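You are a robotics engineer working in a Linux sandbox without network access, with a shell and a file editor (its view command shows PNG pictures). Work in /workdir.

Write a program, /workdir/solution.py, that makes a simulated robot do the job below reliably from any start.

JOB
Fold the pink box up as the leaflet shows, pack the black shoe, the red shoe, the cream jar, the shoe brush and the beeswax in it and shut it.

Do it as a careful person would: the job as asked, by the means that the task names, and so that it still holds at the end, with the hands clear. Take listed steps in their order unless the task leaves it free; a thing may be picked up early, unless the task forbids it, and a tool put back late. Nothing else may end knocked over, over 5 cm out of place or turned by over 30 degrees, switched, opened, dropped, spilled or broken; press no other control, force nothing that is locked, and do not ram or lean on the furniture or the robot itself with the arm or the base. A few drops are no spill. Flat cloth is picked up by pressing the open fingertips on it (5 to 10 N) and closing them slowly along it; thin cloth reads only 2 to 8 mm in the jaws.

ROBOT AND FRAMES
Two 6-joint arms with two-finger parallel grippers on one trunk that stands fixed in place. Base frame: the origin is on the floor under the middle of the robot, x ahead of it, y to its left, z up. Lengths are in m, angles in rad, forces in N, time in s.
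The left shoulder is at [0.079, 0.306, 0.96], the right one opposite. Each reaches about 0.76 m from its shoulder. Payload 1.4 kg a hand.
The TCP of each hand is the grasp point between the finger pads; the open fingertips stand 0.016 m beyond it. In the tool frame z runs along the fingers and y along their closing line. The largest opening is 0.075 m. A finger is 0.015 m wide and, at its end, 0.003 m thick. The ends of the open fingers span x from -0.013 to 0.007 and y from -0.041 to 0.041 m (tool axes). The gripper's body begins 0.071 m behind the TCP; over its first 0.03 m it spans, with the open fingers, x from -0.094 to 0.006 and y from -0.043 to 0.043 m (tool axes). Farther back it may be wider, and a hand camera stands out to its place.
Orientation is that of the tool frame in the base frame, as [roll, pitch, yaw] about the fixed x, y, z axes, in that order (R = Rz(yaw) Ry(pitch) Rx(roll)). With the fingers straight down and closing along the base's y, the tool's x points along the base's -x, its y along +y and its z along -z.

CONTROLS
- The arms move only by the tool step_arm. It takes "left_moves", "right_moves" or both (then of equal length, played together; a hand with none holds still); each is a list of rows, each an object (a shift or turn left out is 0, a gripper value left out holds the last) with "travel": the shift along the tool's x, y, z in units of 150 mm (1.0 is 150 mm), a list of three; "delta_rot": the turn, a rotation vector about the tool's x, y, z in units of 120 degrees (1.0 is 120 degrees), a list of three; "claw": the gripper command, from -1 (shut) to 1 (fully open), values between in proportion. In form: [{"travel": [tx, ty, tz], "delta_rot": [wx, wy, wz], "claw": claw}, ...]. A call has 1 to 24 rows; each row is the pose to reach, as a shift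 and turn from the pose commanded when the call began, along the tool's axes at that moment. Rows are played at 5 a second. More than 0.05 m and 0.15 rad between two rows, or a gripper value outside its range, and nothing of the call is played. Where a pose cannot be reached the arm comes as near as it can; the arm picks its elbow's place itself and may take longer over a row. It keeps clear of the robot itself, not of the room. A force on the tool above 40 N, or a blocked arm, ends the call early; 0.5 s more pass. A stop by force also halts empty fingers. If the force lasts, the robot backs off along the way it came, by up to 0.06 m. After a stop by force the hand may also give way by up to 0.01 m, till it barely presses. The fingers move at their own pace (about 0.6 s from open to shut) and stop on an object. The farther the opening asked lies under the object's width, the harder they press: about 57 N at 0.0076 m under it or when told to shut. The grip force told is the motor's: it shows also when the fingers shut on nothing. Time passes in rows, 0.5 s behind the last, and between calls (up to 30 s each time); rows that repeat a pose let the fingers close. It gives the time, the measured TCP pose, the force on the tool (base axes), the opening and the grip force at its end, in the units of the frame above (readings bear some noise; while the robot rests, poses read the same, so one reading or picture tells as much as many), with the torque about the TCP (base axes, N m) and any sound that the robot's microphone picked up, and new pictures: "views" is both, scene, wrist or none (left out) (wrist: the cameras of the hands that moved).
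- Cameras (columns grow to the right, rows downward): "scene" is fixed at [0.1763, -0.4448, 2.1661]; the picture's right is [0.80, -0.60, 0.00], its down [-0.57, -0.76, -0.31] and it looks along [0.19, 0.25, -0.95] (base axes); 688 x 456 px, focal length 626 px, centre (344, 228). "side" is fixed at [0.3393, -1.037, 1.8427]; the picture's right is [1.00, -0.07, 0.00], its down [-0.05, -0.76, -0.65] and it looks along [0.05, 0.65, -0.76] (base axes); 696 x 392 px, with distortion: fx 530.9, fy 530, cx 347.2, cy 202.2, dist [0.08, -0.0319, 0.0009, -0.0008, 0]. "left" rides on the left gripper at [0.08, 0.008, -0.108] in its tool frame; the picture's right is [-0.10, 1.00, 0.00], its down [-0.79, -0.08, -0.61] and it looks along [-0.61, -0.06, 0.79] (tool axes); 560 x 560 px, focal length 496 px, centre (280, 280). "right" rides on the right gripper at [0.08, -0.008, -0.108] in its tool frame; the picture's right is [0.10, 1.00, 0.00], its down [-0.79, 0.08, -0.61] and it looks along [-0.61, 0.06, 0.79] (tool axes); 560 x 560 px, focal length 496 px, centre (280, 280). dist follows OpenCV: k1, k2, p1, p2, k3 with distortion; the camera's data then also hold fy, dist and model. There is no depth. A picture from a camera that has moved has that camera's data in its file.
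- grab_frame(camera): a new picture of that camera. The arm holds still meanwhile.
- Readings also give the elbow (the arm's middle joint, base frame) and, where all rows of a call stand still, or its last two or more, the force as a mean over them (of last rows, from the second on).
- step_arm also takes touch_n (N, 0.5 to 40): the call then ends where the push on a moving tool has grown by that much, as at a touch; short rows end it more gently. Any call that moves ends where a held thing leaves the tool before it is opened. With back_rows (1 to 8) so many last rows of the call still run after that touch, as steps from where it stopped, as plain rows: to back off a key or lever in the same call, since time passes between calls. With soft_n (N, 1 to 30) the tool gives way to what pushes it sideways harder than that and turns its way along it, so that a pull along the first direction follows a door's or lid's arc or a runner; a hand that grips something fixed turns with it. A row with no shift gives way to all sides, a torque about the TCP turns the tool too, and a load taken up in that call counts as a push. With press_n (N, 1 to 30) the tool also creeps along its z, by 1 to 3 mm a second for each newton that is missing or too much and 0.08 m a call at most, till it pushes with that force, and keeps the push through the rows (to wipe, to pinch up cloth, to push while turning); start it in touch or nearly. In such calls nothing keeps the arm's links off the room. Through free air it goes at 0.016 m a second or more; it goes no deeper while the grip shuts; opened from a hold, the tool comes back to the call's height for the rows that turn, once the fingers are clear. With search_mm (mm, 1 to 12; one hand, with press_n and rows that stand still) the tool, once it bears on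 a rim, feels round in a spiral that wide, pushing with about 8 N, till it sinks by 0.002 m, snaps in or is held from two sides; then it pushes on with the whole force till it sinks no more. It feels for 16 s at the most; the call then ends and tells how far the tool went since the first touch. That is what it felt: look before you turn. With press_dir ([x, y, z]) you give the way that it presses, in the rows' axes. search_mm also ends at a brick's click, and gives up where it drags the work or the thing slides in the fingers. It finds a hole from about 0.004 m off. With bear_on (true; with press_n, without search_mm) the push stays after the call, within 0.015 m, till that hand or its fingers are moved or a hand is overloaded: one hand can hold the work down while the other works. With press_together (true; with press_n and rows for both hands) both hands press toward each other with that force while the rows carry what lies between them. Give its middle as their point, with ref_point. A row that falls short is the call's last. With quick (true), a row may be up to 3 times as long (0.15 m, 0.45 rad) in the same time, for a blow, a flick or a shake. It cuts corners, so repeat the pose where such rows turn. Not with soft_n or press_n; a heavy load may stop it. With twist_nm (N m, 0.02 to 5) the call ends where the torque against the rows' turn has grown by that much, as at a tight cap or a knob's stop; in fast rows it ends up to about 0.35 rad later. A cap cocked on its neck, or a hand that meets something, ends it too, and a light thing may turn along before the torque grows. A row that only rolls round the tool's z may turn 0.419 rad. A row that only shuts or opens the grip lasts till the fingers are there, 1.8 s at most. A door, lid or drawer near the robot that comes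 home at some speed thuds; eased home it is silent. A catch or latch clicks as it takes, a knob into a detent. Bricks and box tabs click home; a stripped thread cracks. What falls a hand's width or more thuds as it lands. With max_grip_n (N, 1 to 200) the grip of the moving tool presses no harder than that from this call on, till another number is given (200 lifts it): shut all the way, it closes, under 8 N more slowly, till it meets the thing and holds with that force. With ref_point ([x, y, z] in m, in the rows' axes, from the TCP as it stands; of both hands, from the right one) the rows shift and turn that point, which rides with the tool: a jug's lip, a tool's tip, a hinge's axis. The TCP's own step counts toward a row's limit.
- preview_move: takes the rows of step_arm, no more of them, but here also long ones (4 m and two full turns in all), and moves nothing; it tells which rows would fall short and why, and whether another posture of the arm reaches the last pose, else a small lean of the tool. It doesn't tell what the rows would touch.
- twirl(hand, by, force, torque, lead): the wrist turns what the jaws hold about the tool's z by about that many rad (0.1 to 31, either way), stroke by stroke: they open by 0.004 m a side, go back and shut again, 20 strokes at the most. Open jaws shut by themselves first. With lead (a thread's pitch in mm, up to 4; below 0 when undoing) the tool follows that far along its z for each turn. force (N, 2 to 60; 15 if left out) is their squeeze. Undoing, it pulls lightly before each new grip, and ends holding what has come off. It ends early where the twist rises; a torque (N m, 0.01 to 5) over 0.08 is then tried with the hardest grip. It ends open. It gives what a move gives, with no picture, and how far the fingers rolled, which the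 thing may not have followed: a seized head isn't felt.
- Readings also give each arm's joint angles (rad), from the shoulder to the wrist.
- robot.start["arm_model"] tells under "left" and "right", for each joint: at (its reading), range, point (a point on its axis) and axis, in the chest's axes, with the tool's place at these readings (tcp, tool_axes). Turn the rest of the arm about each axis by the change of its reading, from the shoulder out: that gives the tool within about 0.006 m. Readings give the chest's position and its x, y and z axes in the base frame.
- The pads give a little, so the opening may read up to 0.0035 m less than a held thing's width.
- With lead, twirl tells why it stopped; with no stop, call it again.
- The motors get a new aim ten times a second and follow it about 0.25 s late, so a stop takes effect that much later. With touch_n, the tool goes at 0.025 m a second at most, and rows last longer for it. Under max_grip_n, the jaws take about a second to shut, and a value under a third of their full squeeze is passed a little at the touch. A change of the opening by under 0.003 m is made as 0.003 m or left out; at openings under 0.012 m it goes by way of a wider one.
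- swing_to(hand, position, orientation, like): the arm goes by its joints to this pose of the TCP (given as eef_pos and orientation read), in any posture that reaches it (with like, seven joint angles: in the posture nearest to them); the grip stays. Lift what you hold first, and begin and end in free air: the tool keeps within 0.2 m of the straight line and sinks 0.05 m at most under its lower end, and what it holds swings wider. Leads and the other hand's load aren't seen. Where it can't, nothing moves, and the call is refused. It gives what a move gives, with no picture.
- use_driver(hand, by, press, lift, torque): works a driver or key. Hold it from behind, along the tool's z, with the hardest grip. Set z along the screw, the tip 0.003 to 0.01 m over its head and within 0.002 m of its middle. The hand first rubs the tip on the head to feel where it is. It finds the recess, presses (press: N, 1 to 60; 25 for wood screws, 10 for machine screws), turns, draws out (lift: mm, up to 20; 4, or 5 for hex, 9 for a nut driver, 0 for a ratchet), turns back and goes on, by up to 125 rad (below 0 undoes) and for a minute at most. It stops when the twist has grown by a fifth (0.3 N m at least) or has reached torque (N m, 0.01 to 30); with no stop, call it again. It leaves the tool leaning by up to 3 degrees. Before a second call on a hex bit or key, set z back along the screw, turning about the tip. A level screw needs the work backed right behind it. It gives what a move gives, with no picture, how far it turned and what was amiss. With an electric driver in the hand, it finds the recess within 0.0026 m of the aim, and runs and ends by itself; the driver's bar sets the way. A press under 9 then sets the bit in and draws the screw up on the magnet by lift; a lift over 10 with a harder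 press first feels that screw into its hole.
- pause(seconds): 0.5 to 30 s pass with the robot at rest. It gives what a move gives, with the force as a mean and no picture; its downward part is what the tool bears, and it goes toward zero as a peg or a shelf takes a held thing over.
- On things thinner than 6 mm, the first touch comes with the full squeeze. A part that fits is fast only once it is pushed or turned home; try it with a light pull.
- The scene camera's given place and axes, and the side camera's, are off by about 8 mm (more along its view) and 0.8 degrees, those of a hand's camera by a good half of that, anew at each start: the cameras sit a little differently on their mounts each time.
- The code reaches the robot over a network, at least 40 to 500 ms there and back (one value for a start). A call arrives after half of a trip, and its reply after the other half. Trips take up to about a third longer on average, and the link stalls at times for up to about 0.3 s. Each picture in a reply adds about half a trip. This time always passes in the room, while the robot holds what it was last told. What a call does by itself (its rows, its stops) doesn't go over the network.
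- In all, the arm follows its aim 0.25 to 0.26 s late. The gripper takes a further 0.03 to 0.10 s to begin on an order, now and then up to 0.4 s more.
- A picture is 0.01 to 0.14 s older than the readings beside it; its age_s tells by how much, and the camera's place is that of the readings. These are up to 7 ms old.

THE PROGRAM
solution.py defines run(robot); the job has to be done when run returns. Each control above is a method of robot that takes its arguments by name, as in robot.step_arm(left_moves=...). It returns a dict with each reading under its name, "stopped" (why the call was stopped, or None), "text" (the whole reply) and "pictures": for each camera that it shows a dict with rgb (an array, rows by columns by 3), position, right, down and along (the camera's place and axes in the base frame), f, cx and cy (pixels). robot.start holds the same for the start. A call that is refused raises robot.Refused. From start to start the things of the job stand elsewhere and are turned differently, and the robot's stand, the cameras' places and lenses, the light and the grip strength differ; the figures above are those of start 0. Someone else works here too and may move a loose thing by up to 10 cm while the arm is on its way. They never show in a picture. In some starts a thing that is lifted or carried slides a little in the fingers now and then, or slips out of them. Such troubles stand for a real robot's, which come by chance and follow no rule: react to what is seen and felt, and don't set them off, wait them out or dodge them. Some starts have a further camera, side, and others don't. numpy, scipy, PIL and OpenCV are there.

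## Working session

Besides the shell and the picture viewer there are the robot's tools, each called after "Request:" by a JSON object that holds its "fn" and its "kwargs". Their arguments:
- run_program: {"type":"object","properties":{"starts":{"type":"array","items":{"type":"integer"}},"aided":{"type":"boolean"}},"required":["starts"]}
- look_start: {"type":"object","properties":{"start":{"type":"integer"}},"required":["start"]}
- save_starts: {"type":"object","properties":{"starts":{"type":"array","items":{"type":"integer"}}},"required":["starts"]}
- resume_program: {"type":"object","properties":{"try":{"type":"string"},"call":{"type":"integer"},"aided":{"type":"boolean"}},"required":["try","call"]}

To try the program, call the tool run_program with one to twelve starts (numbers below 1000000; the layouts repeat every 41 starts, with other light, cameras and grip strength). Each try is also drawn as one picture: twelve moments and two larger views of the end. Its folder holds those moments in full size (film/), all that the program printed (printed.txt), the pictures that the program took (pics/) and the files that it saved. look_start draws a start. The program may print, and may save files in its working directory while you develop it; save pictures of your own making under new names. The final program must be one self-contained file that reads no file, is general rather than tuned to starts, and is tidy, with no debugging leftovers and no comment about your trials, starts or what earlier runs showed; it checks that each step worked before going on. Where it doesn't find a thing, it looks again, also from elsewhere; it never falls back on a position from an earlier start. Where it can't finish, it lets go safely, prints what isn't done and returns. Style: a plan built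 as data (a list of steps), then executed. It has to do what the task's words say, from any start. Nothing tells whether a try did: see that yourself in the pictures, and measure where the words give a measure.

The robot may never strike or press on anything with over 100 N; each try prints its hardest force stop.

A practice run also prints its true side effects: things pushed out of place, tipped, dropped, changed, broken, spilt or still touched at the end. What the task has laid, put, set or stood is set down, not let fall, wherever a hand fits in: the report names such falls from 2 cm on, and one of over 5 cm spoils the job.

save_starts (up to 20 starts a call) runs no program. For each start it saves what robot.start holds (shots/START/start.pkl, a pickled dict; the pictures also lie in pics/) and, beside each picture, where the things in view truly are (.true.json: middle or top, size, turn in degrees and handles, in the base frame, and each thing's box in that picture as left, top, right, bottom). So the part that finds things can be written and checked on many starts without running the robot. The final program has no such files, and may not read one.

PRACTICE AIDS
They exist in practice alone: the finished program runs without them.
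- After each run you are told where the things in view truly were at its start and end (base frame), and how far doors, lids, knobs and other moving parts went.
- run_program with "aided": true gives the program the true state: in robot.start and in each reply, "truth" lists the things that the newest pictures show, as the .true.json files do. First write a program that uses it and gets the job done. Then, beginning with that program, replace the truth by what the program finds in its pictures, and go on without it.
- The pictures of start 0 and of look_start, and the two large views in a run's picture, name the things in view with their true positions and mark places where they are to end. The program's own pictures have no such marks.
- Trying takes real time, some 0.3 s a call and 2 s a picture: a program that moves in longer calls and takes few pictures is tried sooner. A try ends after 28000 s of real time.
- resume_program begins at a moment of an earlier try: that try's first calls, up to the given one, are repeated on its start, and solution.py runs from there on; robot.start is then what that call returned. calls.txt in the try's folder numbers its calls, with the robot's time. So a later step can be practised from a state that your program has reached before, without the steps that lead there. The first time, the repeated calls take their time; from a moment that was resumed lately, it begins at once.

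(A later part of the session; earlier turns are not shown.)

```bash
cd /workdir && cat src/g_fold.py
```

```text
# ---------------------------------------------------------------- folding

def check_box(cell, hands, *ways):
    """Make sure from close by, else from above, that the box has not been moved, and let the ways follow it."""
    world, before = cell.world, cell.world.box()
    world.doubt_box(2, 0.7)
    seen = any(world.see_box(cell.look(hand)) > 0.6 for hand in hands) or world.see_box(cell.look("scene")) > 0.5
    print("  check", hands, seen, apart(world.box(), before))  #D
    expect(seen and (apart(world.box(), before) < (12, 4)).all(), "the box is not where it was")
    for way in ways:
        way.follow(before, world.box())


def take_hold(hold):
    hold.arm.move(hold.at(45), hold.at(28))
    hold.arm.settle(1.5)
    hold.arm.move(*hold.prelude(), hold.at(8), hold.at(3), hold.at(0), *[hold.at(0, 1)] * 3, step=10)
    show("hold", hold)
    expect(length(hold.miss()) < 12 and hold.arm.gap() > 1, "the hand did not get hold of the box")


def let_go(hold):
    hold.arm.move(*[hold.at(0)] * 3, hold.at(15), hold.at(60), step=15)


def take_places(cell, way, hold=None):
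    """Bring the working hand over its place, and let the other one hold the box."""
    park(cell, OTHER[way.arm.hand])
    travel(way.arm, Pose(way.outline()[0].tool, OPEN))
    if hold:
        travel(hold.arm, hold.at(60))
        check_box(cell, [hold.arm.hand, way.arm.hand], way, hold)
        take_hold(hold)
    check_box(cell, [way.arm.hand] + ([hold.arm.hand] if hold else []), way)


@contextlib.contextmanager
def in_place(cell, way, hold=None):
    take_places(cell, way, hold)
    yield way.arm
    if hold:
        let_go(hold)
    park(cell, OTHER[way.arm.hand])


def swept(angles, name, *stages, without=()):
    """The box's points at all stages of a crease's turn."""
    fixed = set(PANELS) - set(family(name))
    return np.concatenate([surface(angles, without)] + [surface({**angles, name: stage}, fixed) for stage in stages])


class SideStroke(Finger):
    """The outer finger's pad lifts a side wall by its edge."""

    WIDTH, YIELD, FIRM, LEAN, GAP = 41.1, 5.7, 11.0, 4.0, 74.0

    def beside(self, height, force=(0, 0), off=5.0):
        return self.at(self.WIDTH + off, height - CARD / 2, self.LEAN, self.GAP, force)

    def along_arc(self, angle, rest, overlap, most):
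        """The pose with the wall at an angle, its edge so far up the pad, and the force that this takes."""
        need = self.YIELD * np.clip((angle - rest) / (18 + 0.4 * rest), 0, 1)
        inward = min(most, max(need, 2.0) / max(sin(angle), 0.01))
        lift = (need - inward * sin(angle)) / max(cos(angle), 0.3)
        x, z = self.WIDTH * cos(angle) + CARD / 2 * sin(angle), self.WIDTH * sin(angle) - CARD / 2 * cos(angle)
        return self.at(x, z - overlap, self.LEAN, self.GAP, (-inward, lift))

    def outline(self):
        return [self.beside(60), self.along_arc(0, 0, 0, self.FIRM), self.along_arc(24, 0, 0, self.FIRM),
                self.along_arc(45, 5, 3, 8), self.along_arc(70, 5, 3, 8)]


def lift_side_ways(angles, name):
    frame, outward = crease_frame(angles, name), np.sign(CREASE[name][0, 3])
    strokes = [SideStroke(frame, sense, pitch) for sense in (1, -1) for pitch in (-30, -20, -10, 0, 10, 20)]
    holding = holds([(-outward * x, 0) for x in (20, 45, 70)], (-35, -15, 0, 15, 35), (2 * outward, 0, -23))
    return [(Ways(strokes, surface(angles, family(name))), Ways(holding, swept(angles, name, 70)))]


def touch_table(finger, above, down):
    """Set the fingertip on the table, and take the height read there for the table's."""
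    finger.arm.move(above)
    finger.arm.settle()
    finger.arm.move(Pose(down.tool, down.gap, at=down.at), down, step=5)
    if -1.5 < finger.miss()[2] < 5:
        finger.frame = shift(z=finger.miss()[2]) @ finger.frame


def meet_edge(stroke, force):
    """Push the finger against the flap's edge, and take the place where it stops for the edge's. Tells if it does stop."""
    touch_table(stroke, stroke.beside(10), stroke.beside(0, (0, -2)))
    stroke.arm.move(stroke.beside(0, (-3, -3), 0), stroke.beside(0, (-force, -2), 0), step=6)
    if length(stroke.miss()[:2]) > 16:
        return False
    stroke.frame = shift(*np.clip(stroke.miss()[:2], -10, 10)) @ stroke.frame
    stroke.arm.move(stroke.beside(0, (-force, -2), 0), step=6)
    show("anch", stroke)
    return True


def lift_side(cell, name, stroke, hold):
    """A first, short stroke leaves the edge a little off the table, so that the second gets under it."""
    with in_place(cell, stroke, hold) as arm:
        frame = stroke.frame
        cell.world.set_angle(name, 0, 15)
        for angle in range(10, 39, 4) if meet_edge(stroke, stroke.FIRM) else ():
            arm.move(stroke.along_arc(angle, 0, 0, stroke.FIRM), step=3)
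            show(angle, stroke)
            if stroke.push()[0] > -6:
                arm.move(stroke.at(10, 30, stroke.LEAN, stroke.GAP))
            if stroke.place()[1] > stroke.WIDTH * sin(23) - CARD / 2:
                break
        stroke.frame = frame
        arm.move(stroke.beside(12), step=12)
        if not meet_edge(stroke, 8):
            arm.move(stroke.beside(0))
        arm.move(*[stroke.along_arc(angle, 5, 3, 8) for angle in range(10, 71, 5)], step=3)
        show("up", stroke)
        lifted = stroke.push()[0] < -2.5
        stroke.frame = frame
        arm.move(stroke.at(stroke.place()[0], 35, stroke.LEAN, stroke.GAP), stroke.beside(35), stroke.beside(60), step=10)
        expect(lifted, f"the {name} slipped off the finger")
        cell.world.set_angle(name, 43, 5)


class Clamp(Finger):
    """The jaws take a raised flap from its free edge and turn it round its crease; the table holds the rest flat."""

    RADIUS, PEAK = 18.0, 152.0

    def around(self, angle, inner=0.0, outer=0.0, back=0.0, press=0.0):
        """The tool in line with the flap at an angle, the pads so far to its inner and outer side."""
        radius = self.RADIUS + back
        return self.at(radius * cos(angle) + outer * sin(angle), radius * sin(angle) - outer * cos(angle),
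                       90 - angle, inner + outer, (0, -press))

    def astride(self, back=0.0):
        return self.around(80, 8, 39, back)

    def outline(self):
        return [self.astride(60), self.astride(-6), self.around(110), self.around(self.PEAK, press=3)]


def bend_side_ways(angles, name):
    frame = crease_frame(angles, name)
    clamps = [Clamp(frame, sense, pitch) for sense in (1, -1) for pitch in (-40, -30, -20, -10, 0, 10, 20)]
    return [(Ways(clamps, surface(angles, family(name))), None)]


def bend_side(cell, name, clamp):
    """Bend a side far over, so that it springs back to upright. Jaws that have only its rim take it again, deeper."""
    back = np.clip(20 * sin(cell.world.angle(name)) - clamp.RADIUS, -9, 0)
    with in_place(cell, clamp) as arm:
        arm.move(clamp.astride(60), clamp.astride(30))
        arm.settle(1.5)
        arm.move(clamp.astride(back))
        show("astride", clamp)
        cell.world.set_angle(name, 0, 30)
        arm.move(*[clamp.around(80, 8, outer, back) for outer in (30, 22, 14)])
        for _ in range(3):
            arm.move(*[clamp.around(80, half, half, back) for half in (8, 4, 0, 0, 0)])
            show("clamped", clamp)
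            expect(arm.squeeze() or arm.gap() > 1, f"the {name} is not between the jaws")
            arm.move(*[clamp.around(angle, press=3) for angle in np.linspace(85, clamp.PEAK, 11)], turn=7)
            expect(arm.squeeze() or arm.gap() > 1, f"the {name} slipped from the jaws")
            if arm.gap() < 4 and clamp.place()[1] < 17.5:
                cell.call("pause", seconds=7)
                cell.creased.add(name)
            show("over", clamp)
            arm.move(*[clamp.around(angle) for angle in range(135, 84, -10)], *[clamp.around(85, 12, 12)] * 3)
            if name in cell.creased:
                break
            back = -2
        for crease in family(name):
            cell.world.set_angle(crease, 85 if crease == name else -13, 4)
        arm.move(clamp.around(85, 12, 12, 60))
        show("rel", clamp)


def mix(before, after, share):
    return {name: angle + (after[name] - angle) * share for name, angle in before.items()}


class Grip(Way):
    """The jaws take a flap and lead it from where it stands over a peak, and back to where it will rest.

    With no pitch the tool points at the crease, else partly along it. To spare the wrist it may start rolled ahead
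    of the flap, which the jaws then bring round as they shut.
    """

    def __init__(self, name, stages, sense, pitch, ahead, spot, play):
        self.name, self.spot, self.pitch, self.sense, self.ahead, self.play = name, spot, pitch, sense, ahead, play
        self.start, self.peak, self.rest = stages
        self.taken = {**self.start, name: self.start[name] + ahead}
        self.turn = rz(pitch) @ pose_of(np.c_[(0, sense, 0), (0, 0, -sense), (-1, 0, 0)])
        self.frame, self.cost = np.eye(4), ahead / 15

    def at(self, angles, play=0.0, back=0.0):
        lead, pivot = max(self.taken[self.name] - angles[self.name], 0), 8 * cos(self.pitch)
        flap = self.frame @ crease_frame(angles, self.name) @ ry(-angles[self.name]) @ shift(*self.spot)
        return Pose(flap @ shift(pivot) @ ry(-lead) @ shift(-pivot) @ self.turn @ shift(z=-TIP - back), 2 * play + 0.5 * lead)

    def through(self, before, after, count):
        return [self.at(mix(before, after, share)) for share in np.linspace(0, 1, count)]

    def outline(self):
        return [self.at(self.start, self.play, 50), self.at(self.start, self.play), *self.through(self.taken, self.peak, 4),
                self.at(self.rest, 10, 50)]


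def grip_ways(angles, name, peak, places, play, touched, holding, held=()):
    """Ways to grip a flap at places given as (pitch, spot), and to hold the box meanwhile."""
    peak = {**angles, **peak}
    rest = {**mix(peak, angles, 0.6), name: 0.635 * (peak[name] - 11)}
    grips = [Grip(name, (angles, peak, rest), sense, pitch, ahead, spot, play)
             for sense in (1, -1) for pitch, spot in places for ahead in (0, 25, 50)]
    stages = [mix(angles, peak, share) for share in (0, 0, 0, 1 / 3, 2 / 3, 1)] + [rest]
    return [(Ways(grips, [surface(stage, touched) for stage in stages]),
             Ways(holding, np.concatenate([surface(stage, held) for stage in stages[2:6]])))]


def ear_ways(angles, name):
    outward, up = np.sign(CREASE[name][0, 3]), np.sign(crease_frame(angles, name)[2, 1])
    places = [(up * pitch, (33 - 6 * cos(pitch), up)) for pitch in (60, 75, 90, 105, 120)]
    spots = [(-outward * x, y) for x, y in ((65, 0), (80, 175), (0, 200), (70, -125))]
    side = PANELS[name][0]
    return grip_ways({**angles, side: 88}, name, {name: 153}, places, 17, (name, side), holds(spots, (-45, 0, 45, 90), (0, 0, -8)))


def wing_ways(angles, name):
    up = np.sign(CREASE[name][0, 3])
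    places = [(up * pitch, (16 + 8 * sin(pitch), up * 18 * sin(pitch))) for pitch in (20, 40, 55, 70, 85)]
    return grip_ways(angles, name, {name: 150, "back wall": min(angles["back wall"], 30)}, places, 13, [name], front_pinches(-75, -40, 0, 40, 75), FRONT)


def flap_ways(angles, name):
    places = [(pitch, (15 + 6 * abs(sin(pitch)), 85 * np.sign(pitch) * (abs(pitch) > 35))) for pitch in range(-75, 76, 15)]
    return grip_ways(angles, name, {name: 118, "back wall": min(angles["back wall"], 20)}, places, 13, [name], front_pinches(-75, -40, 0, 40, 75), FRONT)


def turn_flap(cell, name, grip, hold):
    with in_place(cell, grip, hold) as arm:
        arm.move(*[grip.at(grip.start, grip.play, 50)] * 2, grip.at(grip.start, grip.play, 30))
        arm.settle(1.5)
        arm.move(*[grip.at(grip.start, play) for play in (grip.play, 9, 4)], *grip.through(grip.start, grip.taken, 5),
                 *[grip.at(grip.taken)] * 3, step=10)
        show("clamped", grip)
        expect(arm.squeeze(), f"the {name} is not between the jaws")
        cell.world.set_angle(name, 40, 20)
        arm.move(*grip.through(grip.taken, grip.peak, 12), turn=7)
        expect(arm.squeeze(), f"the {name} slipped from the jaws")
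        cell.call("pause", seconds=5)
        cell.creased.add(name)
        show("over", grip)
        arm.move(*grip.through(grip.peak, grip.rest, 6), *[grip.at(grip.rest, 10)] * 2, grip.at(grip.rest, 10, 50), turn=7)
        show("rel", grip)
        for crease in lineage(name):
            cell.world.set_angle(crease, grip.rest[crease], 5)


class Roll(Finger):
    """The inner fingertip lifts the front wall by the inner wall's edge, pushes it over and presses it down inside."""

    WIDTH, TORQUE, BACK, GAP, LEAN = 87.6, 270.0, 2.7, 55.0, -2.0
    TOP, TOP_WIDTH = 41.1, 6.6

    def tip(self, x, z, force=(0, 0), gap=GAP, lean=LEAN):
        return self.at(x, z, lean, gap, force, inner=True)

    def beside(self, height, force=(0, 0), off=5.0):
        return self.tip(self.WIDTH + self.BACK + off, height - CARD / 2, force)

    def rising(self, angle, overlap, rest=None, peak=45):
        """The three panels rise as one, their edge so far up the finger's back; rest is where they spring back to."""
        need = np.interp(angle, (0, 22, 40, 85), (0, 300, 310, 220)) / self.WIDTH
        inward = min(8.0, max(need, 2.0) / max(sin(angle), 0.01))
        if rest:
            need *= np.clip((angle - rest) / (peak - rest), 0, 1)
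            inward = need / sin(angle)
        lift = (need - inward * sin(angle)) / max(cos(angle), 0.3)
        x, z = self.WIDTH * cos(angle) + CARD / 2 * sin(angle), self.WIDTH * sin(angle) - CARD / 2 * cos(angle)
        return self.tip(x + self.BACK + 0.17 * overlap, z - overlap, (-inward, lift))

    def tipping(self, angle, overlap, more=0.0):
        """The front wall stands against the sides, and the inner wall tips over by an angle."""
        radius = self.WIDTH - self.TOP - overlap
        along, across = np.array([-sin(angle), cos(angle)]), np.array([-cos(angle), -sin(angle)])
        x, z = (self.BACK, self.TOP) + radius * along - CARD / 2 * across
        force = np.interp(angle, (0, 28, 90), (0, 255, 210)) / radius + more
        ease = np.interp(angle, (45, 80), (0, 1))
        return self.tip(x + 2 * ease, z, (1.3 * ease - force * cos(angle), -force * sin(angle)))

    def tipped(self):
        """The angle to which the finger has tipped the inner wall."""
        x, z = self.place() - (self.BACK, self.TOP)
        return bearing(z, -x)

    def astride(self, gap, z, press=0.0):
        """The jaws lie round the doubled wall."""
        return self.tip(-4.5 - max(gap - 9, 0) / 2, z, (0, -press), gap, 0)

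    def outline(self):
        return [self.beside(60), self.rising(0, 0), self.rising(45, 3), self.tipping(28, 8), self.tipping(60, 8),
                self.tip(-30, 31, (1, -10), 42, 0), self.tip(-8, 5, (0, -22), 0, 0)]


def roll_ways(angles, name):
    frame = crease_frame(angles, name)
    rolls = [Roll(frame, sense, pitch) for sense in (1, -1) for pitch in (-30, -20, -10, 0, 10, 20)]
    holding = holds([(x, 45) for x in (-35, 0, 35)], (70, 90, 110), (0, -3, -22))
    return [(Ways(rolls, surface(angles, FRONT)), Ways(holding, swept(angles, name, 90)))]


def loosen_front(roll):
    """Each stroke leaves the edge higher, so that the next gets farther under it."""
    arm, frame = roll.arm, roll.frame
    meet_edge(roll, 7)
    arm.move(*[roll.rising(angle, 0) for angle in (6, 12, 18, 20, 18, 12, 6)], roll.beside(4, (-2, 0), 0), roll.beside(4), step=4)
    show("rel", roll)
    roll.frame = frame
    meet_edge(roll, 5)
    arm.move(*[roll.rising(angle, 3) for angle in range(5, 46, 5)], step=5)
    show(45, roll)
    expect(roll.push()[0] < -1.5, "the front wall slipped off the finger")
    arm.move(*[roll.rising(angle, 3, 20) for angle in range(40, 9, -10)], step=10)


def raise_front(roll, rest, bent):
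    """Stand the front wall up from the angle at which it rests, and tip the inner wall over from how far it is bent."""
    arm, overlap = roll.arm, 9 + 0.16 * bent
    arm.move(roll.beside(6), step=10)
    arm.move(*[roll.rising(angle, overlap, rest, rest + 22) for angle in (*range(12, 61, 4), *range(65, 96, 5))], step=8)
    show(95, roll)
    for last in range(30, 91, 15):
        arm.move(*[roll.tipping(angle, 9) for angle in (last - 10, last - 5, last)], step=5)
        show(("tip", last, "%.0f" % roll.tipped()), roll)
        for more in (1.5, 3, 4.5):      # where the ears hold the wall back, the push must stay square to it
            if roll.tipped() < last - 10:
                arm.move(*[roll.tipping(roll.tipped() + lead, 9, more) for lead in (4, 8, 12)], step=5)
                show(("more", more, "%.0f" % roll.tipped()), roll)
        arm.cell.world.set_angle("wall top", max(0.635 * (roll.tipped() - 22), bent), 7)
        expect(last <= bent + 20 or length(roll.push()) > 3, "the inner wall slipped off the finger")
        expect(roll.tipped() > last - 18, "the inner wall is caught on an ear")


def latch_front(cell, roll):
    """Press the inner wall down, pinch it home, and push it down under a light grip till its tabs click."""
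    arm, clicks = roll.arm, cell.clicks
    for x, z, force in ((-30, 36, 8), (-30, 31, 10), (-28, 25, 10), (-26, 19, 9), (-23, 13, 7), (-23, 13, 10), (-23, 13, 13)):
        arm.move(roll.tip(x, z, (1, -force), 42, 0), step=4)
        show(("down", z), roll)
        if roll.place()[1] < 17:
            break
    expect(roll.place()[1] < 26, "the inner wall does not go down into the box")
    for gap in (26, 20, 14):
        arm.move(*[roll.tip(1.5 - gap, 10, (0, 0), gap, 0)] * 2, step=4)
    for grip in (15, 13, 16, 14, 18, 12):
        with contextlib.suppress(Stuck):
            if arm.gap() > 10:
                arm.move(*[roll.astride(0, 10)] * 6, *[roll.astride(0, 5, 22)] * 4, step=4, max_grip_n=200)
                show("pinched", roll)
            if cell.clicks < clicks + 2:
                arm.move(*[roll.astride(0, 10)] * 2, *[roll.astride(20, 13)] * 4, step=4)
                arm.move(*[roll.astride(0, 13)] * 8, step=4, max_grip_n=grip)
                arm.move(*[roll.astride(0, 5, 22)] * 4, step=4)
                show(("pushed", grip, arm.reading("grasp_force")), roll)
        if cell.clicks >= clicks + 2:
            for crease, angle in (("front wall", 90), ("wall top", 80), ("inner wall", 100)):
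                cell.world.set_angle(crease, angle, 0.05)
            break
    arm.move(roll.astride(0, 6), *[roll.astride(28, 8)] * 4, step=4, max_grip_n=200)
    expect(cell.clicks >= clicks + 2, "the inner wall's tabs did not click into their slots")
    arm.move(roll.astride(28, 70))
    show("rel", roll)


def roll_front(cell, name, roll, hold):
    world = cell.world
    rest, bent = world.angle(name), max(world.angle("wall top"), 0)
    with in_place(cell, roll, hold):
        world.set_angle(name, 20, 30)
        if rest < 14:
            loosen_front(roll)
        for end in ENDS:
            world.set_angle(f"{end} side", 88, 5)
        raise_front(roll, max(rest, 18), bent)
        latch_front(cell, roll)


class LidStroke(Finger):
    """The back of the shut fingers goes under the edge of the lid's flap and raises lid and back wall."""

    WIDTH, TILT, MOST = 201.5, 8.0, 96.0

    def beside(self, height):
        return self.at(self.WIDTH + 12, height, 30, 0.0)

    def under(self, angle, rest=0.0):
        """The edge lies on the fingers' back at an angle; rest is where the lid springs back to."""
        need, overlap = np.interp(angle, (rest, rest + 26, 100), (0, 260, 220)) / self.WIDTH, 20.0
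        lean, slant = np.interp(angle, (20, 80), (30, 10)), max(angle, 35)
        x = self.WIDTH * cos(angle) + 6 - overlap * sin(lean)
        return self.at(x, self.WIDTH * sin(angle) - overlap * cos(lean), lean, 0.0, (-need * cos(90 - slant), need * sin(90 - slant)))

    def outline(self):
        return [self.beside(70), self.beside(3)] + [self.under(angle) for angle in (10, 35, 60, 80, self.MOST)]


def raise_lid_ways(angles, name):
    frame = crease_frame(angles, name)
    strokes = [LidStroke(frame, sense, pitch, along) for sense in (1, -1) for pitch in (-30, -15, 0, 15) for along in (-60, 0, 60)]
    return [(Ways(strokes, surface(angles, family(name))),
             Ways(front_pinches(-60, 0, 60, height=15), swept({**angles, "lid": 22}, name, 20, 45, 70, 86, without=FRONT)))]


def raise_lid(cell, name, stroke, hold):
    """The holding hand tips the box, so that the lid's edge comes off the table."""
    with in_place(cell, stroke, hold) as arm:
        toe = hold.frame @ shift(y=-72.2)
        hold.arm.move(hold.at(0, 1).moved(toe @ rx(stroke.TILT) @ inverse(toe)), turn=2)
        show("tilt", hold)
        arm.move(*[stroke.beside(70)] * 2, stroke.beside(25))
        arm.settle(1.5)
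        arm.move(stroke.beside(3), stroke.under(7), step=8)
        show("under", stroke)
        cell.world.set_angle(name, 0, 30)
        arm.move(*[stroke.under(angle) for angle in range(10, 35, 4)], step=10)
        show(34, stroke)
        expect(stroke.push()[0] < -0.7, "the fingers did not get under the lid")
        hold.arm.move(hold.at(0, 1), turn=2)
        arm.move(*[stroke.under(angle) for angle in np.arange(36, stroke.MOST + 1, 4)], step=16)
        show("top", stroke)
        cell.call("pause", seconds=3)
        arm.move(*[stroke.under(angle, 54) for angle in range(92, 41, -5)], step=20)
        arm.move(Pose(shift(z=50) @ arm.goal.tool))
        show("back", stroke)
        cell.world.set_angle(name, 42, 15)
        cell.world.set_angle("lid", 1, 2)
```

```bash
cd /workdir && cat src/h_pack.py; cat v/alldry.txt | wc -l
```

```text
# ---------------------------------------------------------------- handling the things

SLOTS = {"black shoe": (47, -24, 0), "red shoe": (47, 32, 0), "cream jar": (-82, -20, 0),
         "shoe brush": (-62, 40, 0), "beeswax": (-35, -20, 90)}
HOVER, HOPELESS = 80.0, -8.0


class Grasp(Way):
    """The jaws take a thing across, pitched along it. If they come skewed or tilted, they turn it their way as they shut."""

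    def __init__(self, name, across, pitch, along, skew=0, tilt=0, play=15):
        long, wide, high = THINGS[name]
        self.frame, self.kind = np.eye(4), (across % 180 * (long > wide), pitch, along)
        self.width = long if abs(sin(across)) > 0.9 else wide
        self.gap = min(self.width / cos(skew) + 2 * play, OPEN)
        spot = shift(z=max(high / 2, 14, 12 + self.gap / 2 * abs(sin(tilt)))) @ rz(across) @ shift(along)
        hand = DOWN @ ry(pitch) @ shift(z=10 - TIP)
        self.held, self.turn = spot @ hand, rz(skew) @ spot @ rx(tilt) @ hand
        self.cost = abs(pitch) / 10 + abs(skew) / 4 + abs(tilt) / 3 + abs(along) / 6 + (15 - play) / 4 + (self.width > wide)

    def at(self, height, gap):
        return Pose(self.frame @ shift(z=height) @ self.turn, gap)

    def outline(self):
        return [self.at(height, self.gap) for height in (HOVER, 35, 0)]


@functools.cache
def grasps(name, plain):
    """The ways to pick a thing up, plain or of all kinds, and the ways to set it down."""
    long, wide, _ = THINGS[name]
    turns = range(0, 360, 30 if long == wide else 90 if long < 60 else 180)
    choices = list(itertools.product(turns, range(-45, 46, 15), (0,) if plain or name != "shoe brush" else (0, -17, 17)))
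    skews = (0,) if long == wide else (0, -15, 15, -30, 30)
    manners = itertools.product(skews, (0,) if plain else (0, -12, 12, -24, 24), (15,) if plain else (15, 5))
    picks = [Grasp(name, *choice, *manner) for manner in manners for choice in choices]
    return Ways(picks, NOTHING), [Grasp(name, *choice, play=1) for choice in choices]


class Transfers:
    """The ways in which either hand can pick a thing up, to choose from for a goal."""

    def __init__(self, cell, name, obstacles):
        for plain in (True, False):
            picks, places = grasps(name, plain)
            found = {arm: picks.open_to(arm, cell.things[name], obstacles, -3 if plain else 4) for arm in cell.arms.values()}
            self.hope = max((room - pick.cost for options in found.values() for pick, room, _ in options), default=-np.inf)
            if self.hope > 8:
                break
        self.allowance = np.clip(8 - self.hope, 0, 30)      # a thing that is hard to take is taken all the same
        self.options, self.easy = [], False
        for arm, options in found.items():
            best = {pick.kind: (room, pick.given(arm, cell.things[name])) for pick, room, _ in reversed(options)}
            if best:
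                self.options.append((arm, best, Ways([place for place in places if place.kind in best], NOTHING)))
            self.easy |= plain and any(abs(pick.kind[1]) <= 15 and room > 7 for room, pick in best.values())

    def best(self, goal, obstacles, least, spare):
        """The best score above the least, and the pick and the place that have it."""
        best = least, []
        for arm, picks, places in self.options:
            for place, room, _ in places.open_to(arm, goal, obstacles, spare):
                its_room, pick = picks[place.kind]
                score = min(min(room, its_room) - pick.cost + self.allowance, room)
                if score > best[0]:
                    best = score, [pick, place.given(arm, goal)]
        return best


def look_for(cell, view, name, expected):
    """A thing's pose near where it is expected, turned as little from that as can be. A grazing view tells nothing."""
    score, seen = see_thing(view, cell.world, name, [expected[:2, 3]], 26, expected[2, 3] - TABLE)
    print("  look", name, "%.2f" % score, None if seen is None else place_of(seen) - place_of(expected), "%.0f" % steepness(cell.world.camera(view)[:3, 3], expected[:3, 3]))  #D
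    if score > LIKELY[name] and steepness(cell.world.camera(view)[:3, 3], expected[:3, 3]) > 38:
        return shift(*seen[:3, 3]) @ rz(place_of(expected)[2] + wrap(place_of(seen)[2] - place_of(expected)[2], min(LOOKS[name][3], 180)))


def aim_at(cell, view, name, pick):
    """Make sure that the thing still lies where the pick expects it, and let the pick follow it."""
    seen = look_for(cell, view, name, pick.frame)
    if seen is None:
        del cell.things[name]
    else:
        cell.things[name] = seen
    expect(seen is not None and (apart(seen, pick.frame) < (20, 20)).all(), f"the {name} is not where it was")
    pick.frame = seen


def pick_up(cell, name, pick):
    arm = pick.arm
    park(cell, OTHER[arm.hand])
    aim_at(cell, peek(arm, apply(pick.frame, (0, 0, 15)), pick.at(HOVER, OPEN).tool), name, pick)
    travel(arm, pick.at(HOVER, pick.gap))
    arm.move(pick.at(45, pick.gap))
    if steepness(apply(arm.tool(), EYE), pick.frame[:3, 3]) > 45:
        aim_at(cell, cell.look(arm.hand), name, pick)
        arm.move(pick.at(40, pick.gap))
    arm.settle(1.5)
    arm.move(pick.at(0, pick.gap), step=12)
    show("astride", pick)
    expect(pick.miss()[2] < 6, f"the fingers came down on the {name}")
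    arm.move(*[pick.at(0, 0.0)] * 7, max_grip_n=20)
    show("gripped", pick)
    expect(0.68 * pick.width < arm.gap() < pick.width + 9, f"the {name} is not between the jaws")
    arm.load = apply(inverse(pick.held), thing_points(name))
    arm.move(pick.at(15, 0.0), pick.at(50, 0.0), step=15, holding=True)


def set_down(cell, name, place):
    """Lower the thing to its place, allowing for how it has slid in the jaws. Tells whether it is seen to lie there."""
    arm, goal = place.arm, place.frame
    travel(arm, place.at(50, 0.0))
    arm.settle(1.5)
    expect(arm.gap() > 10, f"the {name} slipped from the jaws")
    held = arm.tool() @ inverse(place.held)
    held = box_at(*place_of(held)) @ shift(z=held[2, 3] - TABLE)
    seen = look_for(cell, cell.look(arm.hand), name, held)
    if seen is not None:
        slid, turned = apply(inverse(arm.tool()), seen[:3, 3]) - apply(inverse(arm.tool()), held[:3, 3]), apart(seen, held)[1]
        if abs(slid[1]) < 5 and turned < 16 and max(length(slid), turned) > 3:
            place.frame = goal @ inverse(seen) @ held
    cell.things[name] = goal
    arm.move(place.at(40, 0.0), place.at(10, 0.0), place.at(-2, 0.0), step=10, holding=True)
    show("down", place)
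    expect(place.miss()[2] < 13, f"the {name} did not come down to its place")
    gap = arm.gap() + 10
    arm.move(*[place.at(-1, gap)] * 3, max_grip_n=200)
    arm.load = None
    arm.move(place.at(35, gap), place.at(HOVER, gap), step=15)
    seen = look_for(cell, cell.look(arm.hand), name, goal)
    if seen is not None and (apart(seen, goal) < (20, 25)).all():
        cell.things[name] = seen
        return True
    return False


def slots(cell, name, box):
    """A thing's places in the box: one, or two while it is empty. At the first the shoes lie to the left."""
    ends = [np.sign(pose[0, 3] * SLOTS[other][0]) for other, pose in cell.packed.items()][:1]
    x, y, yaw = SLOTS[name]
    return [box @ shift(x * end, y, CARD) @ rz(yaw) for end in ends or np.copysign(1, box[1, 0]) * np.array([1, -1])]


def take_stock(cell):
    """Count as packed what lies in the folded box, near enough to its place there."""
    box = cell.world.box()
    for name, pose in list(cell.things.items()) if cell.world.angle("inner wall") > 80 else ():
        if any((apart(pose, slot, min(LOOKS[name][3], 180)) < (22, 28)).all() for slot in slots(cell, name, box)):
            cell.packed[name] = shift(z=CARD) @ inverse(box) @ box_at(*place_of(cell.things.pop(name)))


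def transfer(cell, name, pick, place):
    """Take a thing into the box or to another place on the table; if it will not go there, take it back."""
    pick_up(cell, name, pick)
    del cell.things[name]
    try:
        if set_down(cell, name, place):
            take_stock(cell)
    except (Stuck, cell.robot.Refused):
        cell.things.pop(name, None)
        if pick.arm.load is not None and pick.arm.gap() > 10:
            set_down(cell, name, pick)
        raise
    cell.put_aside.add(name)


class Drag(Hold):
    """Shut fingertips press on a thing that cannot be taken where it lies, and draw it toward the table's middle."""

    def drawn(self, height, share=0.0):
        return self.at(height, share).moved(shift(*60 * self.frame[:3, 0]))

    def outline(self):
        return [self.at(HOVER), self.at(35), self.at(5), self.drawn(5), self.drawn(HOVER)]


def ways_out(cell, name):
    """The way to drag a thing, if it has room to come along and has not been dragged enough."""
    (x, y, _), obstacles = place_of(cell.things[name]), cell.obstacles(name)
    frame = box_at(x, y, bearing(380 - x, -y / 3))
    drawn = apply(cell.things[name], thing_points(name)) + 55 * frame[:3, 0]
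    if cell.drawn.count(name) > 1 or cKDTree(obstacles[obstacles[:, 2] > TABLE + 8]).query(drawn)[0].min() < 8:
        return []
    drags = Ways([Drag((6, 0), roll, lean, (2, 0, -3), 0.0) for roll in range(0, 360, 30) for lean in range(-45, 46, 15)], NOTHING)
    options = [(room - drag.cost, [drag.given(arm, frame)])
               for arm in cell.arms.values() for drag, room, _ in drags.open_to(arm, frame, obstacles)]
    return max(options, key=lambda option: option[0], default=(0, []))[1]


def draw_out(cell, name, drag):
    arm = drag.arm
    park(cell, OTHER[arm.hand])
    travel(arm, drag.at(HOVER))
    arm.move(drag.at(40))
    arm.settle(1.5)
    for height in range(THINGS[name][2] - 3, 0, -4):
        arm.move(drag.at(height), step=6)
        show(("drag", height), drag)
        if arm.push()[2] < -2:
            break
    arm.move(drag.at(height, 1), drag.drawn(height, 1), step=6)
    show("drawn", drag)
    arm.move(drag.drawn(height), drag.drawn(HOVER), step=12)
    cell.things[name] = shift(*45 * drag.frame[:3, 0]) @ cell.things[name]
    cell.drawn.append(name)


def unhem(cell, name, least=HOPELESS):
    """Draw a thing out if the jaws can hardly take it where it lies."""
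    if name in cell.things and Transfers(cell, name, cell.obstacles(name)).hope < least:
        for drag in ways_out(cell, name):
            draw_out(cell, name, drag)
            survey(cell)


class Space:
    """The part of the table that the box and the hands are going to need."""

    def __init__(self, cell, boxes, poses=()):
        points = surface(cell.world.angles(), lowest=0)
        floor = np.r_[points[points[:, 2] < 50, :2], grid(range(-100, 101, 25), range(-50, 51, 25))]
        floor = apply(np.array([cell.world.box(), *boxes]), np.c_[floor, np.zeros(len(floor))])[..., :2]
        self.floor, self.poses = cKDTree(floor.reshape(-1, 2)), stack(poses) if poses else None

    def room(self, points):
        """How much room a thing, given as points, leaves."""
        room = self.floor.query(points[:, :2])[0].min() - 14
        return room if self.poses is None else min(room, hand_clearance(self.poses.tool, self.poses.gap, points).min() - 6)


def ways_aside(cell, name, space):
    """The pick and place that take a thing out of a space: far from the table's middle, but in easy reach."""
    obstacles = cell.obstacles(name)
    goals = box_at(*grid(np.arange(cell.near_edge + 34, 600, 25), np.arange(cell.left_edge - 34, -600, -25), range(0, 180, 30)).T)
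    points = apply(goals, thing_points(name)[::3])
    crowding = np.maximum(45 - cKDTree(obstacles).query(points, distance_upper_bound=50)[0].min(1), 0)
    reach = np.min([length(goals[:, :2, 3] - foot[:2, 3]) for foot in FOOT.values()], 0)
    costs = np.maximum(400 - length(goals[:, :2, 3] - (390, 0)), 0) / 15 + crowding / 4 + np.maximum(abs(reach - 340) - 120, 0) / 8
    usable = (cell.inside_table(points).min(1) > 8) & (crowding < 25) & (space.floor.query(points[..., :2], distance_upper_bound=30)[0].min(1) > 24)
    transfers, best = Transfers(cell, name, obstacles), (-np.inf, [])
    for i in sorted(np.flatnonzero(usable), key=costs.__getitem__):
        if min(transfers.hope + transfers.allowance, 14) - costs[i] <= best[0]:
            break
        if space.room(points[i]) > 10:
            score, ways = transfers.best(goals[i], obstacles, max(best[0] + costs[i], 0), -10)
            best = max(best, (min(score, 14) - costs[i] if ways else -np.inf, ways), key=lambda option: option[0])
    if best[1]: print("== aside", name, "%.0f" % best[0], best[1][0].arm.hand, place_of(cell.things[name]), place_of(best[1][1].frame))  #D
    return best[1]


def make_room(cell, space):
    """Put aside what lies in a space; tells whether anything did."""
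    rooms = {name: space.room(apply(pose, thing_points(name))) for name, pose in cell.things.items()}
    crowding = sorted((name for name in rooms if rooms[name] < 0), key=rooms.get, reverse=True)
    for name in crowding:
        unhem(cell, name)
        ways = ways_aside(cell, name, space)
        expect(ways, f"there is no place to put the {name} aside")
        transfer(cell, name, *ways)
    return bool(crowding)


7
```

```bash
cd /workdir && cat v/alldry.txt | cut -c1-170; nproc; python3 - <<'E'
from ed import *
sub('d_see.py','def see_box(self, view, start=None, wider=()):','def see_box(self, view, start=None, wider=(), least=0.6):')
sub('d_see.py','''        if share > 0.6:
            self._accept(state, covariance)
        return share''','''        if share > least:
            self._accept(state, covariance)
        return share''')
sub('e_start.py','for reach, turn, grain in ((0, 0, 0), (40, 16, 6), (140, 56, 10), (260, 180, 16)):','for reach, turn, grain, enough in ((0, 0, 0, 0.8), (40, 16, 6, 0.6), (140, 56, 10, 0.6), (260, 180, 16, 0.45)):')
sub('e_start.py','''(trial.see_box(view), trial), key=lambda fit: fit[0])
        if best[0] > (0.8 if reach < 40 else 0.6):''','''(trial.see_box(view, least=0.45), trial), key=lambda fit: fit[0])
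        if best[0] > enough:''')
E
grep -n "_devsee" dev.py; sed -i 's/def _devsee(s, view, \*a):/def _devsee(s, view, *a, **k):/; s/r = _see_box(s, view, \*a);/r = _see_box(s, view, *a, **k);/' dev.py; cat dryrun.py | head -80
```

```text
1 The box is folded, packed and shut. | calls 432 cpu 23 legs 7 aside 1 setbacks 0 long 0 scores 20 18 14 14 22 18 20 16 13 22 13 13 19 22 13 15 18 13 18
0 The box is folded, packed and shut. | calls 457 cpu 25 legs 9 aside 5 setbacks 0 long 0 scores 20 17 14 14 18 16 19 19 13 20 13 13 19 22 15 15 12 17 15 17
2 The box is folded, packed and shut. | calls 454 cpu 30 legs 8 aside 2 setbacks 0 long 0 scores 17 20 14 14 19 15 22 19 16 22 13 13 19 20 19 15 13 13 18
3 The box is folded, packed and shut. | calls 479 cpu 33 legs 9 aside 10 setbacks 0 long 0 scores 20 14 18 14 22 19 17 18 17 22 13 13 17 20 19 13 12 12 15 15 16
4 The box is folded, packed and shut. | calls 474 cpu 21 legs 10 aside 3 setbacks 0 long 0 scores 17 17 14 14 22 22 22 17 14 22 13 13 17 20 20 13 15 15 17
5 The box is folded, packed and shut. | calls 515 cpu 35 legs 11 aside 12 setbacks 0 long 0 scores 20 17 14 14 22 22 19 17 14 22 13 13 20 22 18 13 12 12 20 8 18
6 The box is folded, packed and shut. | calls 499 cpu 35 legs 11 aside 8 setbacks 0 long 0 scores 20 17 14 14 18 16 19 19 13 19 13 13 19 19 20 12 22 12 17 15 16
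2
34:def _devsee(s, view, *a):
36:World.see_box = _devsee
# python3 dryrun.py N [N...]: the whole plan against an ideal robot, with the surroundings seen in saved start N
import json, pickle, sys, time, os, traceback
src = ''.join(open('/workdir/src/' + f).read() for f in sorted(os.listdir('/workdir/src')) if f.endswith('.py')) + open('/workdir/dev.py').read()
open('/tmp/dry_src.py', 'w').write(src); exec(compile(src, '/tmp/dry_src.py', 'exec'))
verbose = os.environ.get('V')
class R:
    class Refused(Exception): pass
_rp = Arm.read_pose
Arm.read_pose = lambda s: forward(s.hand, s.plan(s.goal)[0]) if hasattr(s, 'trim') else _rp(s)
Arm.gap = lambda s: max(s.goal.gap, 2) if hasattr(s, 'trim') else 75
Arm.push = lambda s: s.goal.force
Arm.resume0 = Arm.resume
def _res(s):
    if not hasattr(s, 'trim'): s.resume0()
Arm.resume = _res
def fake(s, name, **a):
    DEV.calls += 1; s.clicks += 2 * (a.get('max_grip_n') == 15)
    for k in ('left_moves', 'right_moves'):
        last = np.eye(4)
        for m in a.get(k, []):
            p = nudge(np.r_[np.array(m['travel'])*150, np.array(m['delta_rot'])*120]); d = inverse(last) @ p; last = p
            if not (np.linalg.norm(d[:3,3]) < 50 and np.linalg.norm(turn_of(d)) < 8.59): LOG.append('ROW TOO LONG %s %s %s' % (d[:3,3], turn_of(d), [f.name for f in traceback.extract_stack()[-6:-1]]))
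    return dict(stopped=None, text='')
Cell.call = fake
LOG = []
def print(*a):
    if not str(a[0]).startswith((' ', 'CHECK')): LOG.append(' '.join(map(str, a)))
def truth_world(cell, n):
    T = {t['name']: t for t in json.load(open(f'/workdir/shots/{n}/pics/000_scene.true.json'))['things']}
    cell.near_edge, cell.left_edge, leaf, _ = pickle.load(open('/workdir/v/layouts.pkl', 'rb'))[int(n) if int(n) != 37 else 1]
    b = T['pink box inside']; cell.world.state[:3] = b['top'][0] * 1000, b['top'][1] * 1000, b['yaw']
    lasts = [(cell.near_edge + x, cell.left_edge + y) for x in (135, 280) for y in (-902, -990, -1075)]
    cell.fixtures = np.concatenate([apply(box_at(*leaf), LEAFLET)] + [apply(box_at(*l, 0), grid(range(-40, 41, 10), range(-24, 25, 8), (2, 28, 55))) for l in (lasts[:3] + lasts[4:])])
    for k in THINGS:
        t = T[k]; cell.things[k] = box_at(*(np.array(t['centre'][:2]) * 1000), t['yaw'] + (0 if t['size'][0] >= t['size'][1] else 90))
    cell.look = lambda c: None
def survey(cell, surroundings=False):
    if not len(cell.fixtures):
        truth_world(cell, R.n)
        LOG.append('near %.0f left %.0f box %s %s' % (cell.near_edge, cell.left_edge, cell.world.state[:3], {n[:3]: np.round(place_of(p)).astype(int).tolist() for n, p in cell.things.items()}))
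    park(cell); take_stock(cell)
def calibrate(cell, hand):
    for p in calibration_views(cell, hand, 14)[:7]: travel(cell.arms[hand], p)
    cell.arms[hand].calibrated = True
check_box = show = checkpoint = lambda *a: None
Sweep.feel_lid0 = Sweep.feel_lid
Sweep.feel_lid = lambda s, lean=45: (s.feel_lid0()[0] - 0.19 * length(s.arm.push()), s.feel_lid0()[1])
_shut = shut_lid
def _s(cell, *a):
    _shut(cell, *a); cell.world.set_angle('lid', 90, 1); cell.world.set_angle('back wall', 90, 1)
PLAN[-1][2][0].act = _s
find_box = lambda *a: None
World.card_share = lambda *a: 1
look_for = lambda cell, view, name, expected: expected
def expect(c, t):
    if not c and any(k in t for k in ('no place', 'no way', 'cannot')): raise Stuck(t)
_withdraw = withdraw
def withdraw(cell):
    e = sys.exc_info()[2]
    if e: LOG.append('      at ' + ' '.join('%s:%d' % (f.name, f.lineno) for f in traceback.extract_tb(e)[2:]))
    for a in cell.arms.values(): a.load = None
    _withdraw(cell)
for n in sys.argv[1:] if __name__ == '__main__' else ():
    R.n = n; R.start = pickle.load(open(f'/workdir/shots/{n}/start.pkl', 'rb')); LOG.clear(); DEV.calls = DEV.stage = 0
    t = time.time()
    try: run(R())
    except Exception: LOG.append(traceback.format_exc())
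    open(f'/workdir/v/dry_{n}.txt', 'w').write('\n'.join(LOG) + '\n')
    if verbose: _print('\n'.join(LOG))
    sc = [int(l.split('score ')[1].split()[0]) for l in LOG if l.startswith('== DO')]
    _print(n, LOG[-1][:60].strip(), '| calls', DEV.calls, 'cpu %.0f' % (time.time()-t), 'legs', sum('== leg' in l for l in LOG), 'aside', sum('== aside' in l for l in LOG), 'setbacks', sum('Setback' in l for l in LOG), 'long', sum('TOO LONG' in l for l in LOG), 'scores', *sc, flush=True)
```

```bash
cd /workdir && cat > lf.py <<'E'
import glob,re,sys
for run in sys.argv[1:]:
  for d in sorted(glob.glob(f'runs/{run}_start*')):
    L=open(d+'/log.txt').read().split('\n')
    for i,l in enumerate(L):
        if 'lid felt' in l:
            felt=re.findall(r'float64\(([-\d.]+)',l); g=lambda k,s:(re.findall(r' %s(-?\d+)'%k,s) or ['nan'])[0]
            prev=[x for x in L[:i] if ' miss ' in x and ' LID' in x][-1]; see=[x.split()[-1] for x in L[i-3:i] if 'see ' in x]
            print(d[5:], 'felt %.1f r%.0f'%tuple(map(float,felt)), 'seen', 180-float(g('BW',l))-float(g('LID',l)), 'F',g('FLAP',l), 'true', 180-float(g('BW',prev))-float(g('LID',prev)), 'BW',g('BW',prev),'F',g('FLAP',prev), see, L[i-1].strip()[:50]); break
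E
python3 lf.py 106 107 108; cat tk2.py | head -30; python3 tk2.py 108 | cut -c1-220 | head -120
```

```text
106_start104 felt 25.1 r42 seen 23.0 F 68 true 22.0 BW 91 F 68 ['0.87'] check ['left'] True [2.7 0.3]
106_start109 felt 25.0 r45 seen 23.0 F 67 true 22.0 BW 91 F 68 ['0.91'] check ['right'] True [1.1 0.4]
106_start116 felt 24.1 r43 seen 22.0 F 67 true 22.0 BW 91 F 67 ['0.98'] check ['right'] True [0.8 0.1]
106_start120 felt 24.4 r43 seen 23.0 F 74 true 22.0 BW 91 F 67 ['0.94'] check ['left'] True [0.4 0. ]
106_start83 felt 23.1 r44 seen 22.0 F 72 true 21.0 BW 91 F 66 ['0.91'] check ['left'] True [2.7 0.3]
106_start85 felt 22.6 r45 seen 22.0 F 71 true 21.0 BW 91 F 67 ['0.91'] check ['left'] True [0.4 0.2]
106_start97 felt 23.5 r44 seen 22.0 F 72 true 21.0 BW 91 F 67 ['0.79'] check ['right'] True [0.2 0.1]
107_start125 felt 23.2 r43 seen 22.0 F 67 true 22.0 BW 91 F 68 ['0.84'] check ['left'] True [0.3 0.1]
107_start127 felt 18.5 r47 seen 15.0 F 68 true 14.0 BW 91 F 67 ['0.80'] check ['left'] True [1.7 0.4]
107_start129 felt 23.7 r43 seen 21.0 F 70 true 21.0 BW 91 F 66 ['0.87'] check ['right'] True [0.3 0.3]
107_start130 felt 24.7 r43 seen 23.0 F 68 true 22.0 BW 91 F 67 ['0.87'] check ['left'] True [0.6 0.2]
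107_start131 felt 24.3 r44 seen 23.0 F 69 true 22.0 BW 91 F 67 ['0.92'] check ['right'] True [0.3 0.1]
107_start133 felt 20.6 r43 seen 19.0 F 68 true 18.0 BW 91 F 68 ['0.97'] check ['left'] True [1.5 0.4]
107_start136 felt 24.7 r43 seen 23.0 F 69 true 22.0 BW 91 F 68 ['0.94'] check ['left'] True [2.3 0.1]
107_start144 felt 23.9 r45 seen 24.0 F 70 true 23.0 BW 91 F 68 ['0.35', '0.40'] check ['left'] False [0. 0.]
108_start127 felt 20.5 r41 seen 19.0 F 70 true 19.0 BW 91 F 66 ['0.93'] check ['left'] True [1.6 0.3]
108_start128 felt 24.4 r44 seen 24.0 F 72 true 23.0 BW 91 F 68 ['0.84'] check ['left'] True [0.7 0.2]
108_start132 felt 23.0 r44 seen 22.0 F 68 true 21.0 BW 91 F 68 ['0.91'] check ['right'] True [1.1 0. ]
108_start135 felt 22.4 r45 seen 21.0 F 76 true 20.0 BW 91 F 68 ['0.91'] check ['right'] True [1. 0.]
108_start137 felt 24.9 r42 seen 22.0 F 71 true 21.0 BW 91 F 67 ['1.00'] check ['left'] True [0.7 0. ]
108_start139 felt 25.6 r42 seen 23.0 F 68 true 22.0 BW 91 F 68 ['0.82'] check ['right'] True [0.6 0. ]
108_start140 felt 23.8 r44 seen 24.0 F 67 true 24.0 BW 91 F 68 ['0.97'] check ['left'] True [1.1 0.5]
108_start142 felt 23.3 r43 seen 21.0 F 69 true 21.0 BW 91 F 66 ['0.87'] check ['left'] True [0.3 0.1]
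108_start185 felt 24.0 r47 seen 22.0 F 71 true 21.0 BW 91 F 69 ['0.88'] check ['left'] True [1.6 0. ]
108_start201 felt 24.5 r45 seen 23.0 F 71 true 23.0 BW 91 F 67 ['0.82'] check ['right'] True [1.2 0.5]
import sys,re,glob
for run in sys.argv[1:]:
  for d in sorted(glob.glob(f'runs/{run}_start*' if ':' not in run else 'runs/%s_start%s'%tuple(run.split(':')))):
    L=open(d+'/log.txt').read().split('\n'); n=0; out=[]
    for i,l in enumerate(L):
        if 'lid felt' in l:
            n+=1
            if n==1:
                m=re.search(r'float64\(([-\d.]+)\), np.float64\(([-\d.]+)\)\) (.*)',l); b=re.search(r'BW(\d+) LID(\d+)',m[3])
                do=[x for x in L[:i] if x.startswith('== DO lid score')][-1]
                head='%s felt %.1f r%.0f seen %s %s'%(d[5:],float(m[1]),float(m[2]),180-int(b[1])-int(b[2]),do[do.index('Shoehorn')+9:])
        if n==1 and "('A'," in l:
            m=re.search(r"\('A', (\d+), '([-\d.]+) ([-\d.]+)'\).*P \[\s*([-\d.]+)\s+([-\d.]+)\s+([-\d.]+)\s*\]",l); B=L[i+1]
            b=re.search(r"tip \[\s*([-\d.]+)\s+([-\d.]+)\s*\] P \[\s*([-\d.]+)\s+([-\d.]+)\s+([-\d.]+)",B)
            g=lambda k: int((re.search(k+r'(-?\d+)',B) or [0,-99])[1])
            out.append((float(b[1]),'[%.0f/%d D%.1f x%.0f z%.0f p%.1f B%d F%d]'%(int(m[1])+float(m[2]),180-g('BW')-g('LID'),-float(m[6]),float(b[1]),float(b[2]),-float(b[3]),g('BW'),g('FLAP'))))
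        if n==1 and "('out'" in l: res=re.search(r"'out', ([\w.]+)",l)[1]
    if n:
        out=[o for i,(x,o) in enumerate(out) if not (x>30 and out[i+1][0]>30)]
        print(head,res,'tries',n,'\n   ',' '.join(out))
108_start127 felt 20.5 r41 seen 19 l{sense-1, along0, pitch-10} True tries 1 
    [24/23 D0.6 x52 z58 p-0.1 B91 F66] [24/24 D0.9 x4 z63 p-0.1 B91 F67] [24/24 D2.3 x-5 z57 p2.1 B91 F84] [24/24 D3.2 x-12 z53 p2.8 B91 F100] [23/24 D4.0 x-18 z50 p2.8 B90 F111] [20/21 D4.9 x-19 z43 p2.7 B90 F113] [17/1
108_start128 felt 24.4 r44 seen 24 l{sense-1, along0, pitch-20} True tries 1 
    [24/23 D3.8 x53 z58 p0.0 B91 F68] [24/22 D4.3 x4 z61 p-0.2 B91 F69] [23/22 D5.5 x-3 z57 p2.5 B91 F83] [23/22 D6.0 x-13 z50 p2.2 B90 F101] [23/22 D6.7 x-17 z50 p2.8 B90 F109] [19/18 D7.1 x-17 z41 p2.7 B90 F111] [16/14
108_start132 felt 23.0 r44 seen 22 r{sense1, along0, pitch-20} True tries 1 
    [23/21 D2.7 x52 z60 p0.1 B91 F68] [23/22 D3.1 x5 z65 p0.7 B90 F68] [23/21 D4.1 x-4 z59 p2.3 B91 F86] [22/21 D4.0 x-12 z53 p2.6 B90 F102] [22/21 D4.4 x-17 z51 p3.1 B90 F110] [18/17 D4.7 x-17 z44 p3.1 B90 F112] [16/14 
108_start135 felt 22.4 r45 seen 21 r{sense1, along0, pitch-20} False tries 4 
    [23/21 D2.9 x53 z59 p0.1 B91 F68] [23/21 D3.2 x2 z67 p0.2 B91 F69] [20/20 D2.6 x-6 z62 p2.4 B90 F82] [20/20 D1.5 x-6 z62 p2.4 B90 F82] [20/19 D0.4 x-6 z62 p2.4 B90 F82] [22/20 D-0.1 x-9 z63 p1.8 B87 F82] [22/19 D-0.3
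108_start137 felt 24.9 r42 seen 22 l{sense-1, along0, pitch-20} True tries 1 
    [24/20 D3.8 x52 z59 p-0.2 B91 F67] [24/20 D4.0 x3 z66 p0.1 B91 F67] [20/16 D3.3 x-6 z61 p2.1 B89 F81] [20/16 D2.0 x-7 z61 p2.0 B88 F81] [19/16 D0.4 x-7 z61 p1.9 B88 F81] [24/19 D-0.5 x-8 z62 p1.7 B85 F81] [23/18 D0.3
108_start139 felt 25.6 r42 seen 23 r{sense1, along0, pitch-10} False tries 4 
    [23/20 D4.4 x52 z58 p-0.1 B91 F68] [22/19 D4.3 x3 z64 p-0.1 B91 F68] [20/17 D4.1 x-6 z59 p1.8 B90 F80] [19/17 D2.4 x-6 z59 p1.8 B90 F80] [19/17 D1.2 x-6 z59 p1.8 B90 F80] [21/18 D-0.1 x-8 z59 p1.4 B87 F80] [25/18 D-0
108_start140 felt 23.8 r44 seen 24 l{sense-1, along0, pitch0} True tries 1 
    [24/24 D3.7 x54 z55 p0.1 B91 F68] [23/24 D3.8 x4 z67 p0.7 B90 F68] [23/24 D4.8 x-4 z60 p2.7 B90 F86] [23/24 D5.2 x-13 z56 p3.0 B90 F102] [22/23 D5.7 x-17 z54 p3.6 B90 F111] [19/19 D6.6 x-18 z46 p3.1 B90 F112] [16/16 
108_start142 felt 23.3 r43 seen 21 l{sense-1, along0, pitch-30} True tries 1 
    [23/21 D3.4 x54 z60 p0.3 B91 F66] [22/20 D3.2 x6 z62 p0.6 B91 F66] [22/21 D4.2 x-6 z54 p1.4 B90 F90] [22/21 D4.4 x-13 z52 p2.6 B90 F101] [22/20 D4.5 x-17 z50 p3.2 B91 F109] [19/17 D5.2 x-17 z44 p3.3 B91 F110] [16/14 
108_start185 felt 24.0 r47 seen 22 l{sense-1, along0, pitch-10} True tries 1 
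    [23/20 D2.9 x52 z58 p0.0 B91 F69] [22/19 D2.8 x1 z65 p-0.1 B91 F69] [21/18 D2.5 x-7 z60 p1.9 B90 F85] [20/18 D1.6 x-7 z60 p1.9 B90 F85] [21/18 D0.5 x-7 z60 p1.8 B90 F85] [22/19 D-0.2 x-7 z60 p1.8 B89 F85] [22/19 D-0.
108_start201 felt 24.5 r45 seen 23 r{sense1, along0, pitch0} True tries 1 
    [24/23 D3.5 x53 z56 p0.4 B91 F67] [24/24 D4.0 x5 z67 p1.1 B90 F69] [23/24 D5.2 x-4 z59 p2.0 B90 F89] [22/22 D5.2 x-11 z53 p2.2 B90 F102] [21/22 D5.3 x-16 z52 p3.2 B90 F112] [18/17 D5.3 x-16 z45 p3.2 B91 F113] [16/15 
```

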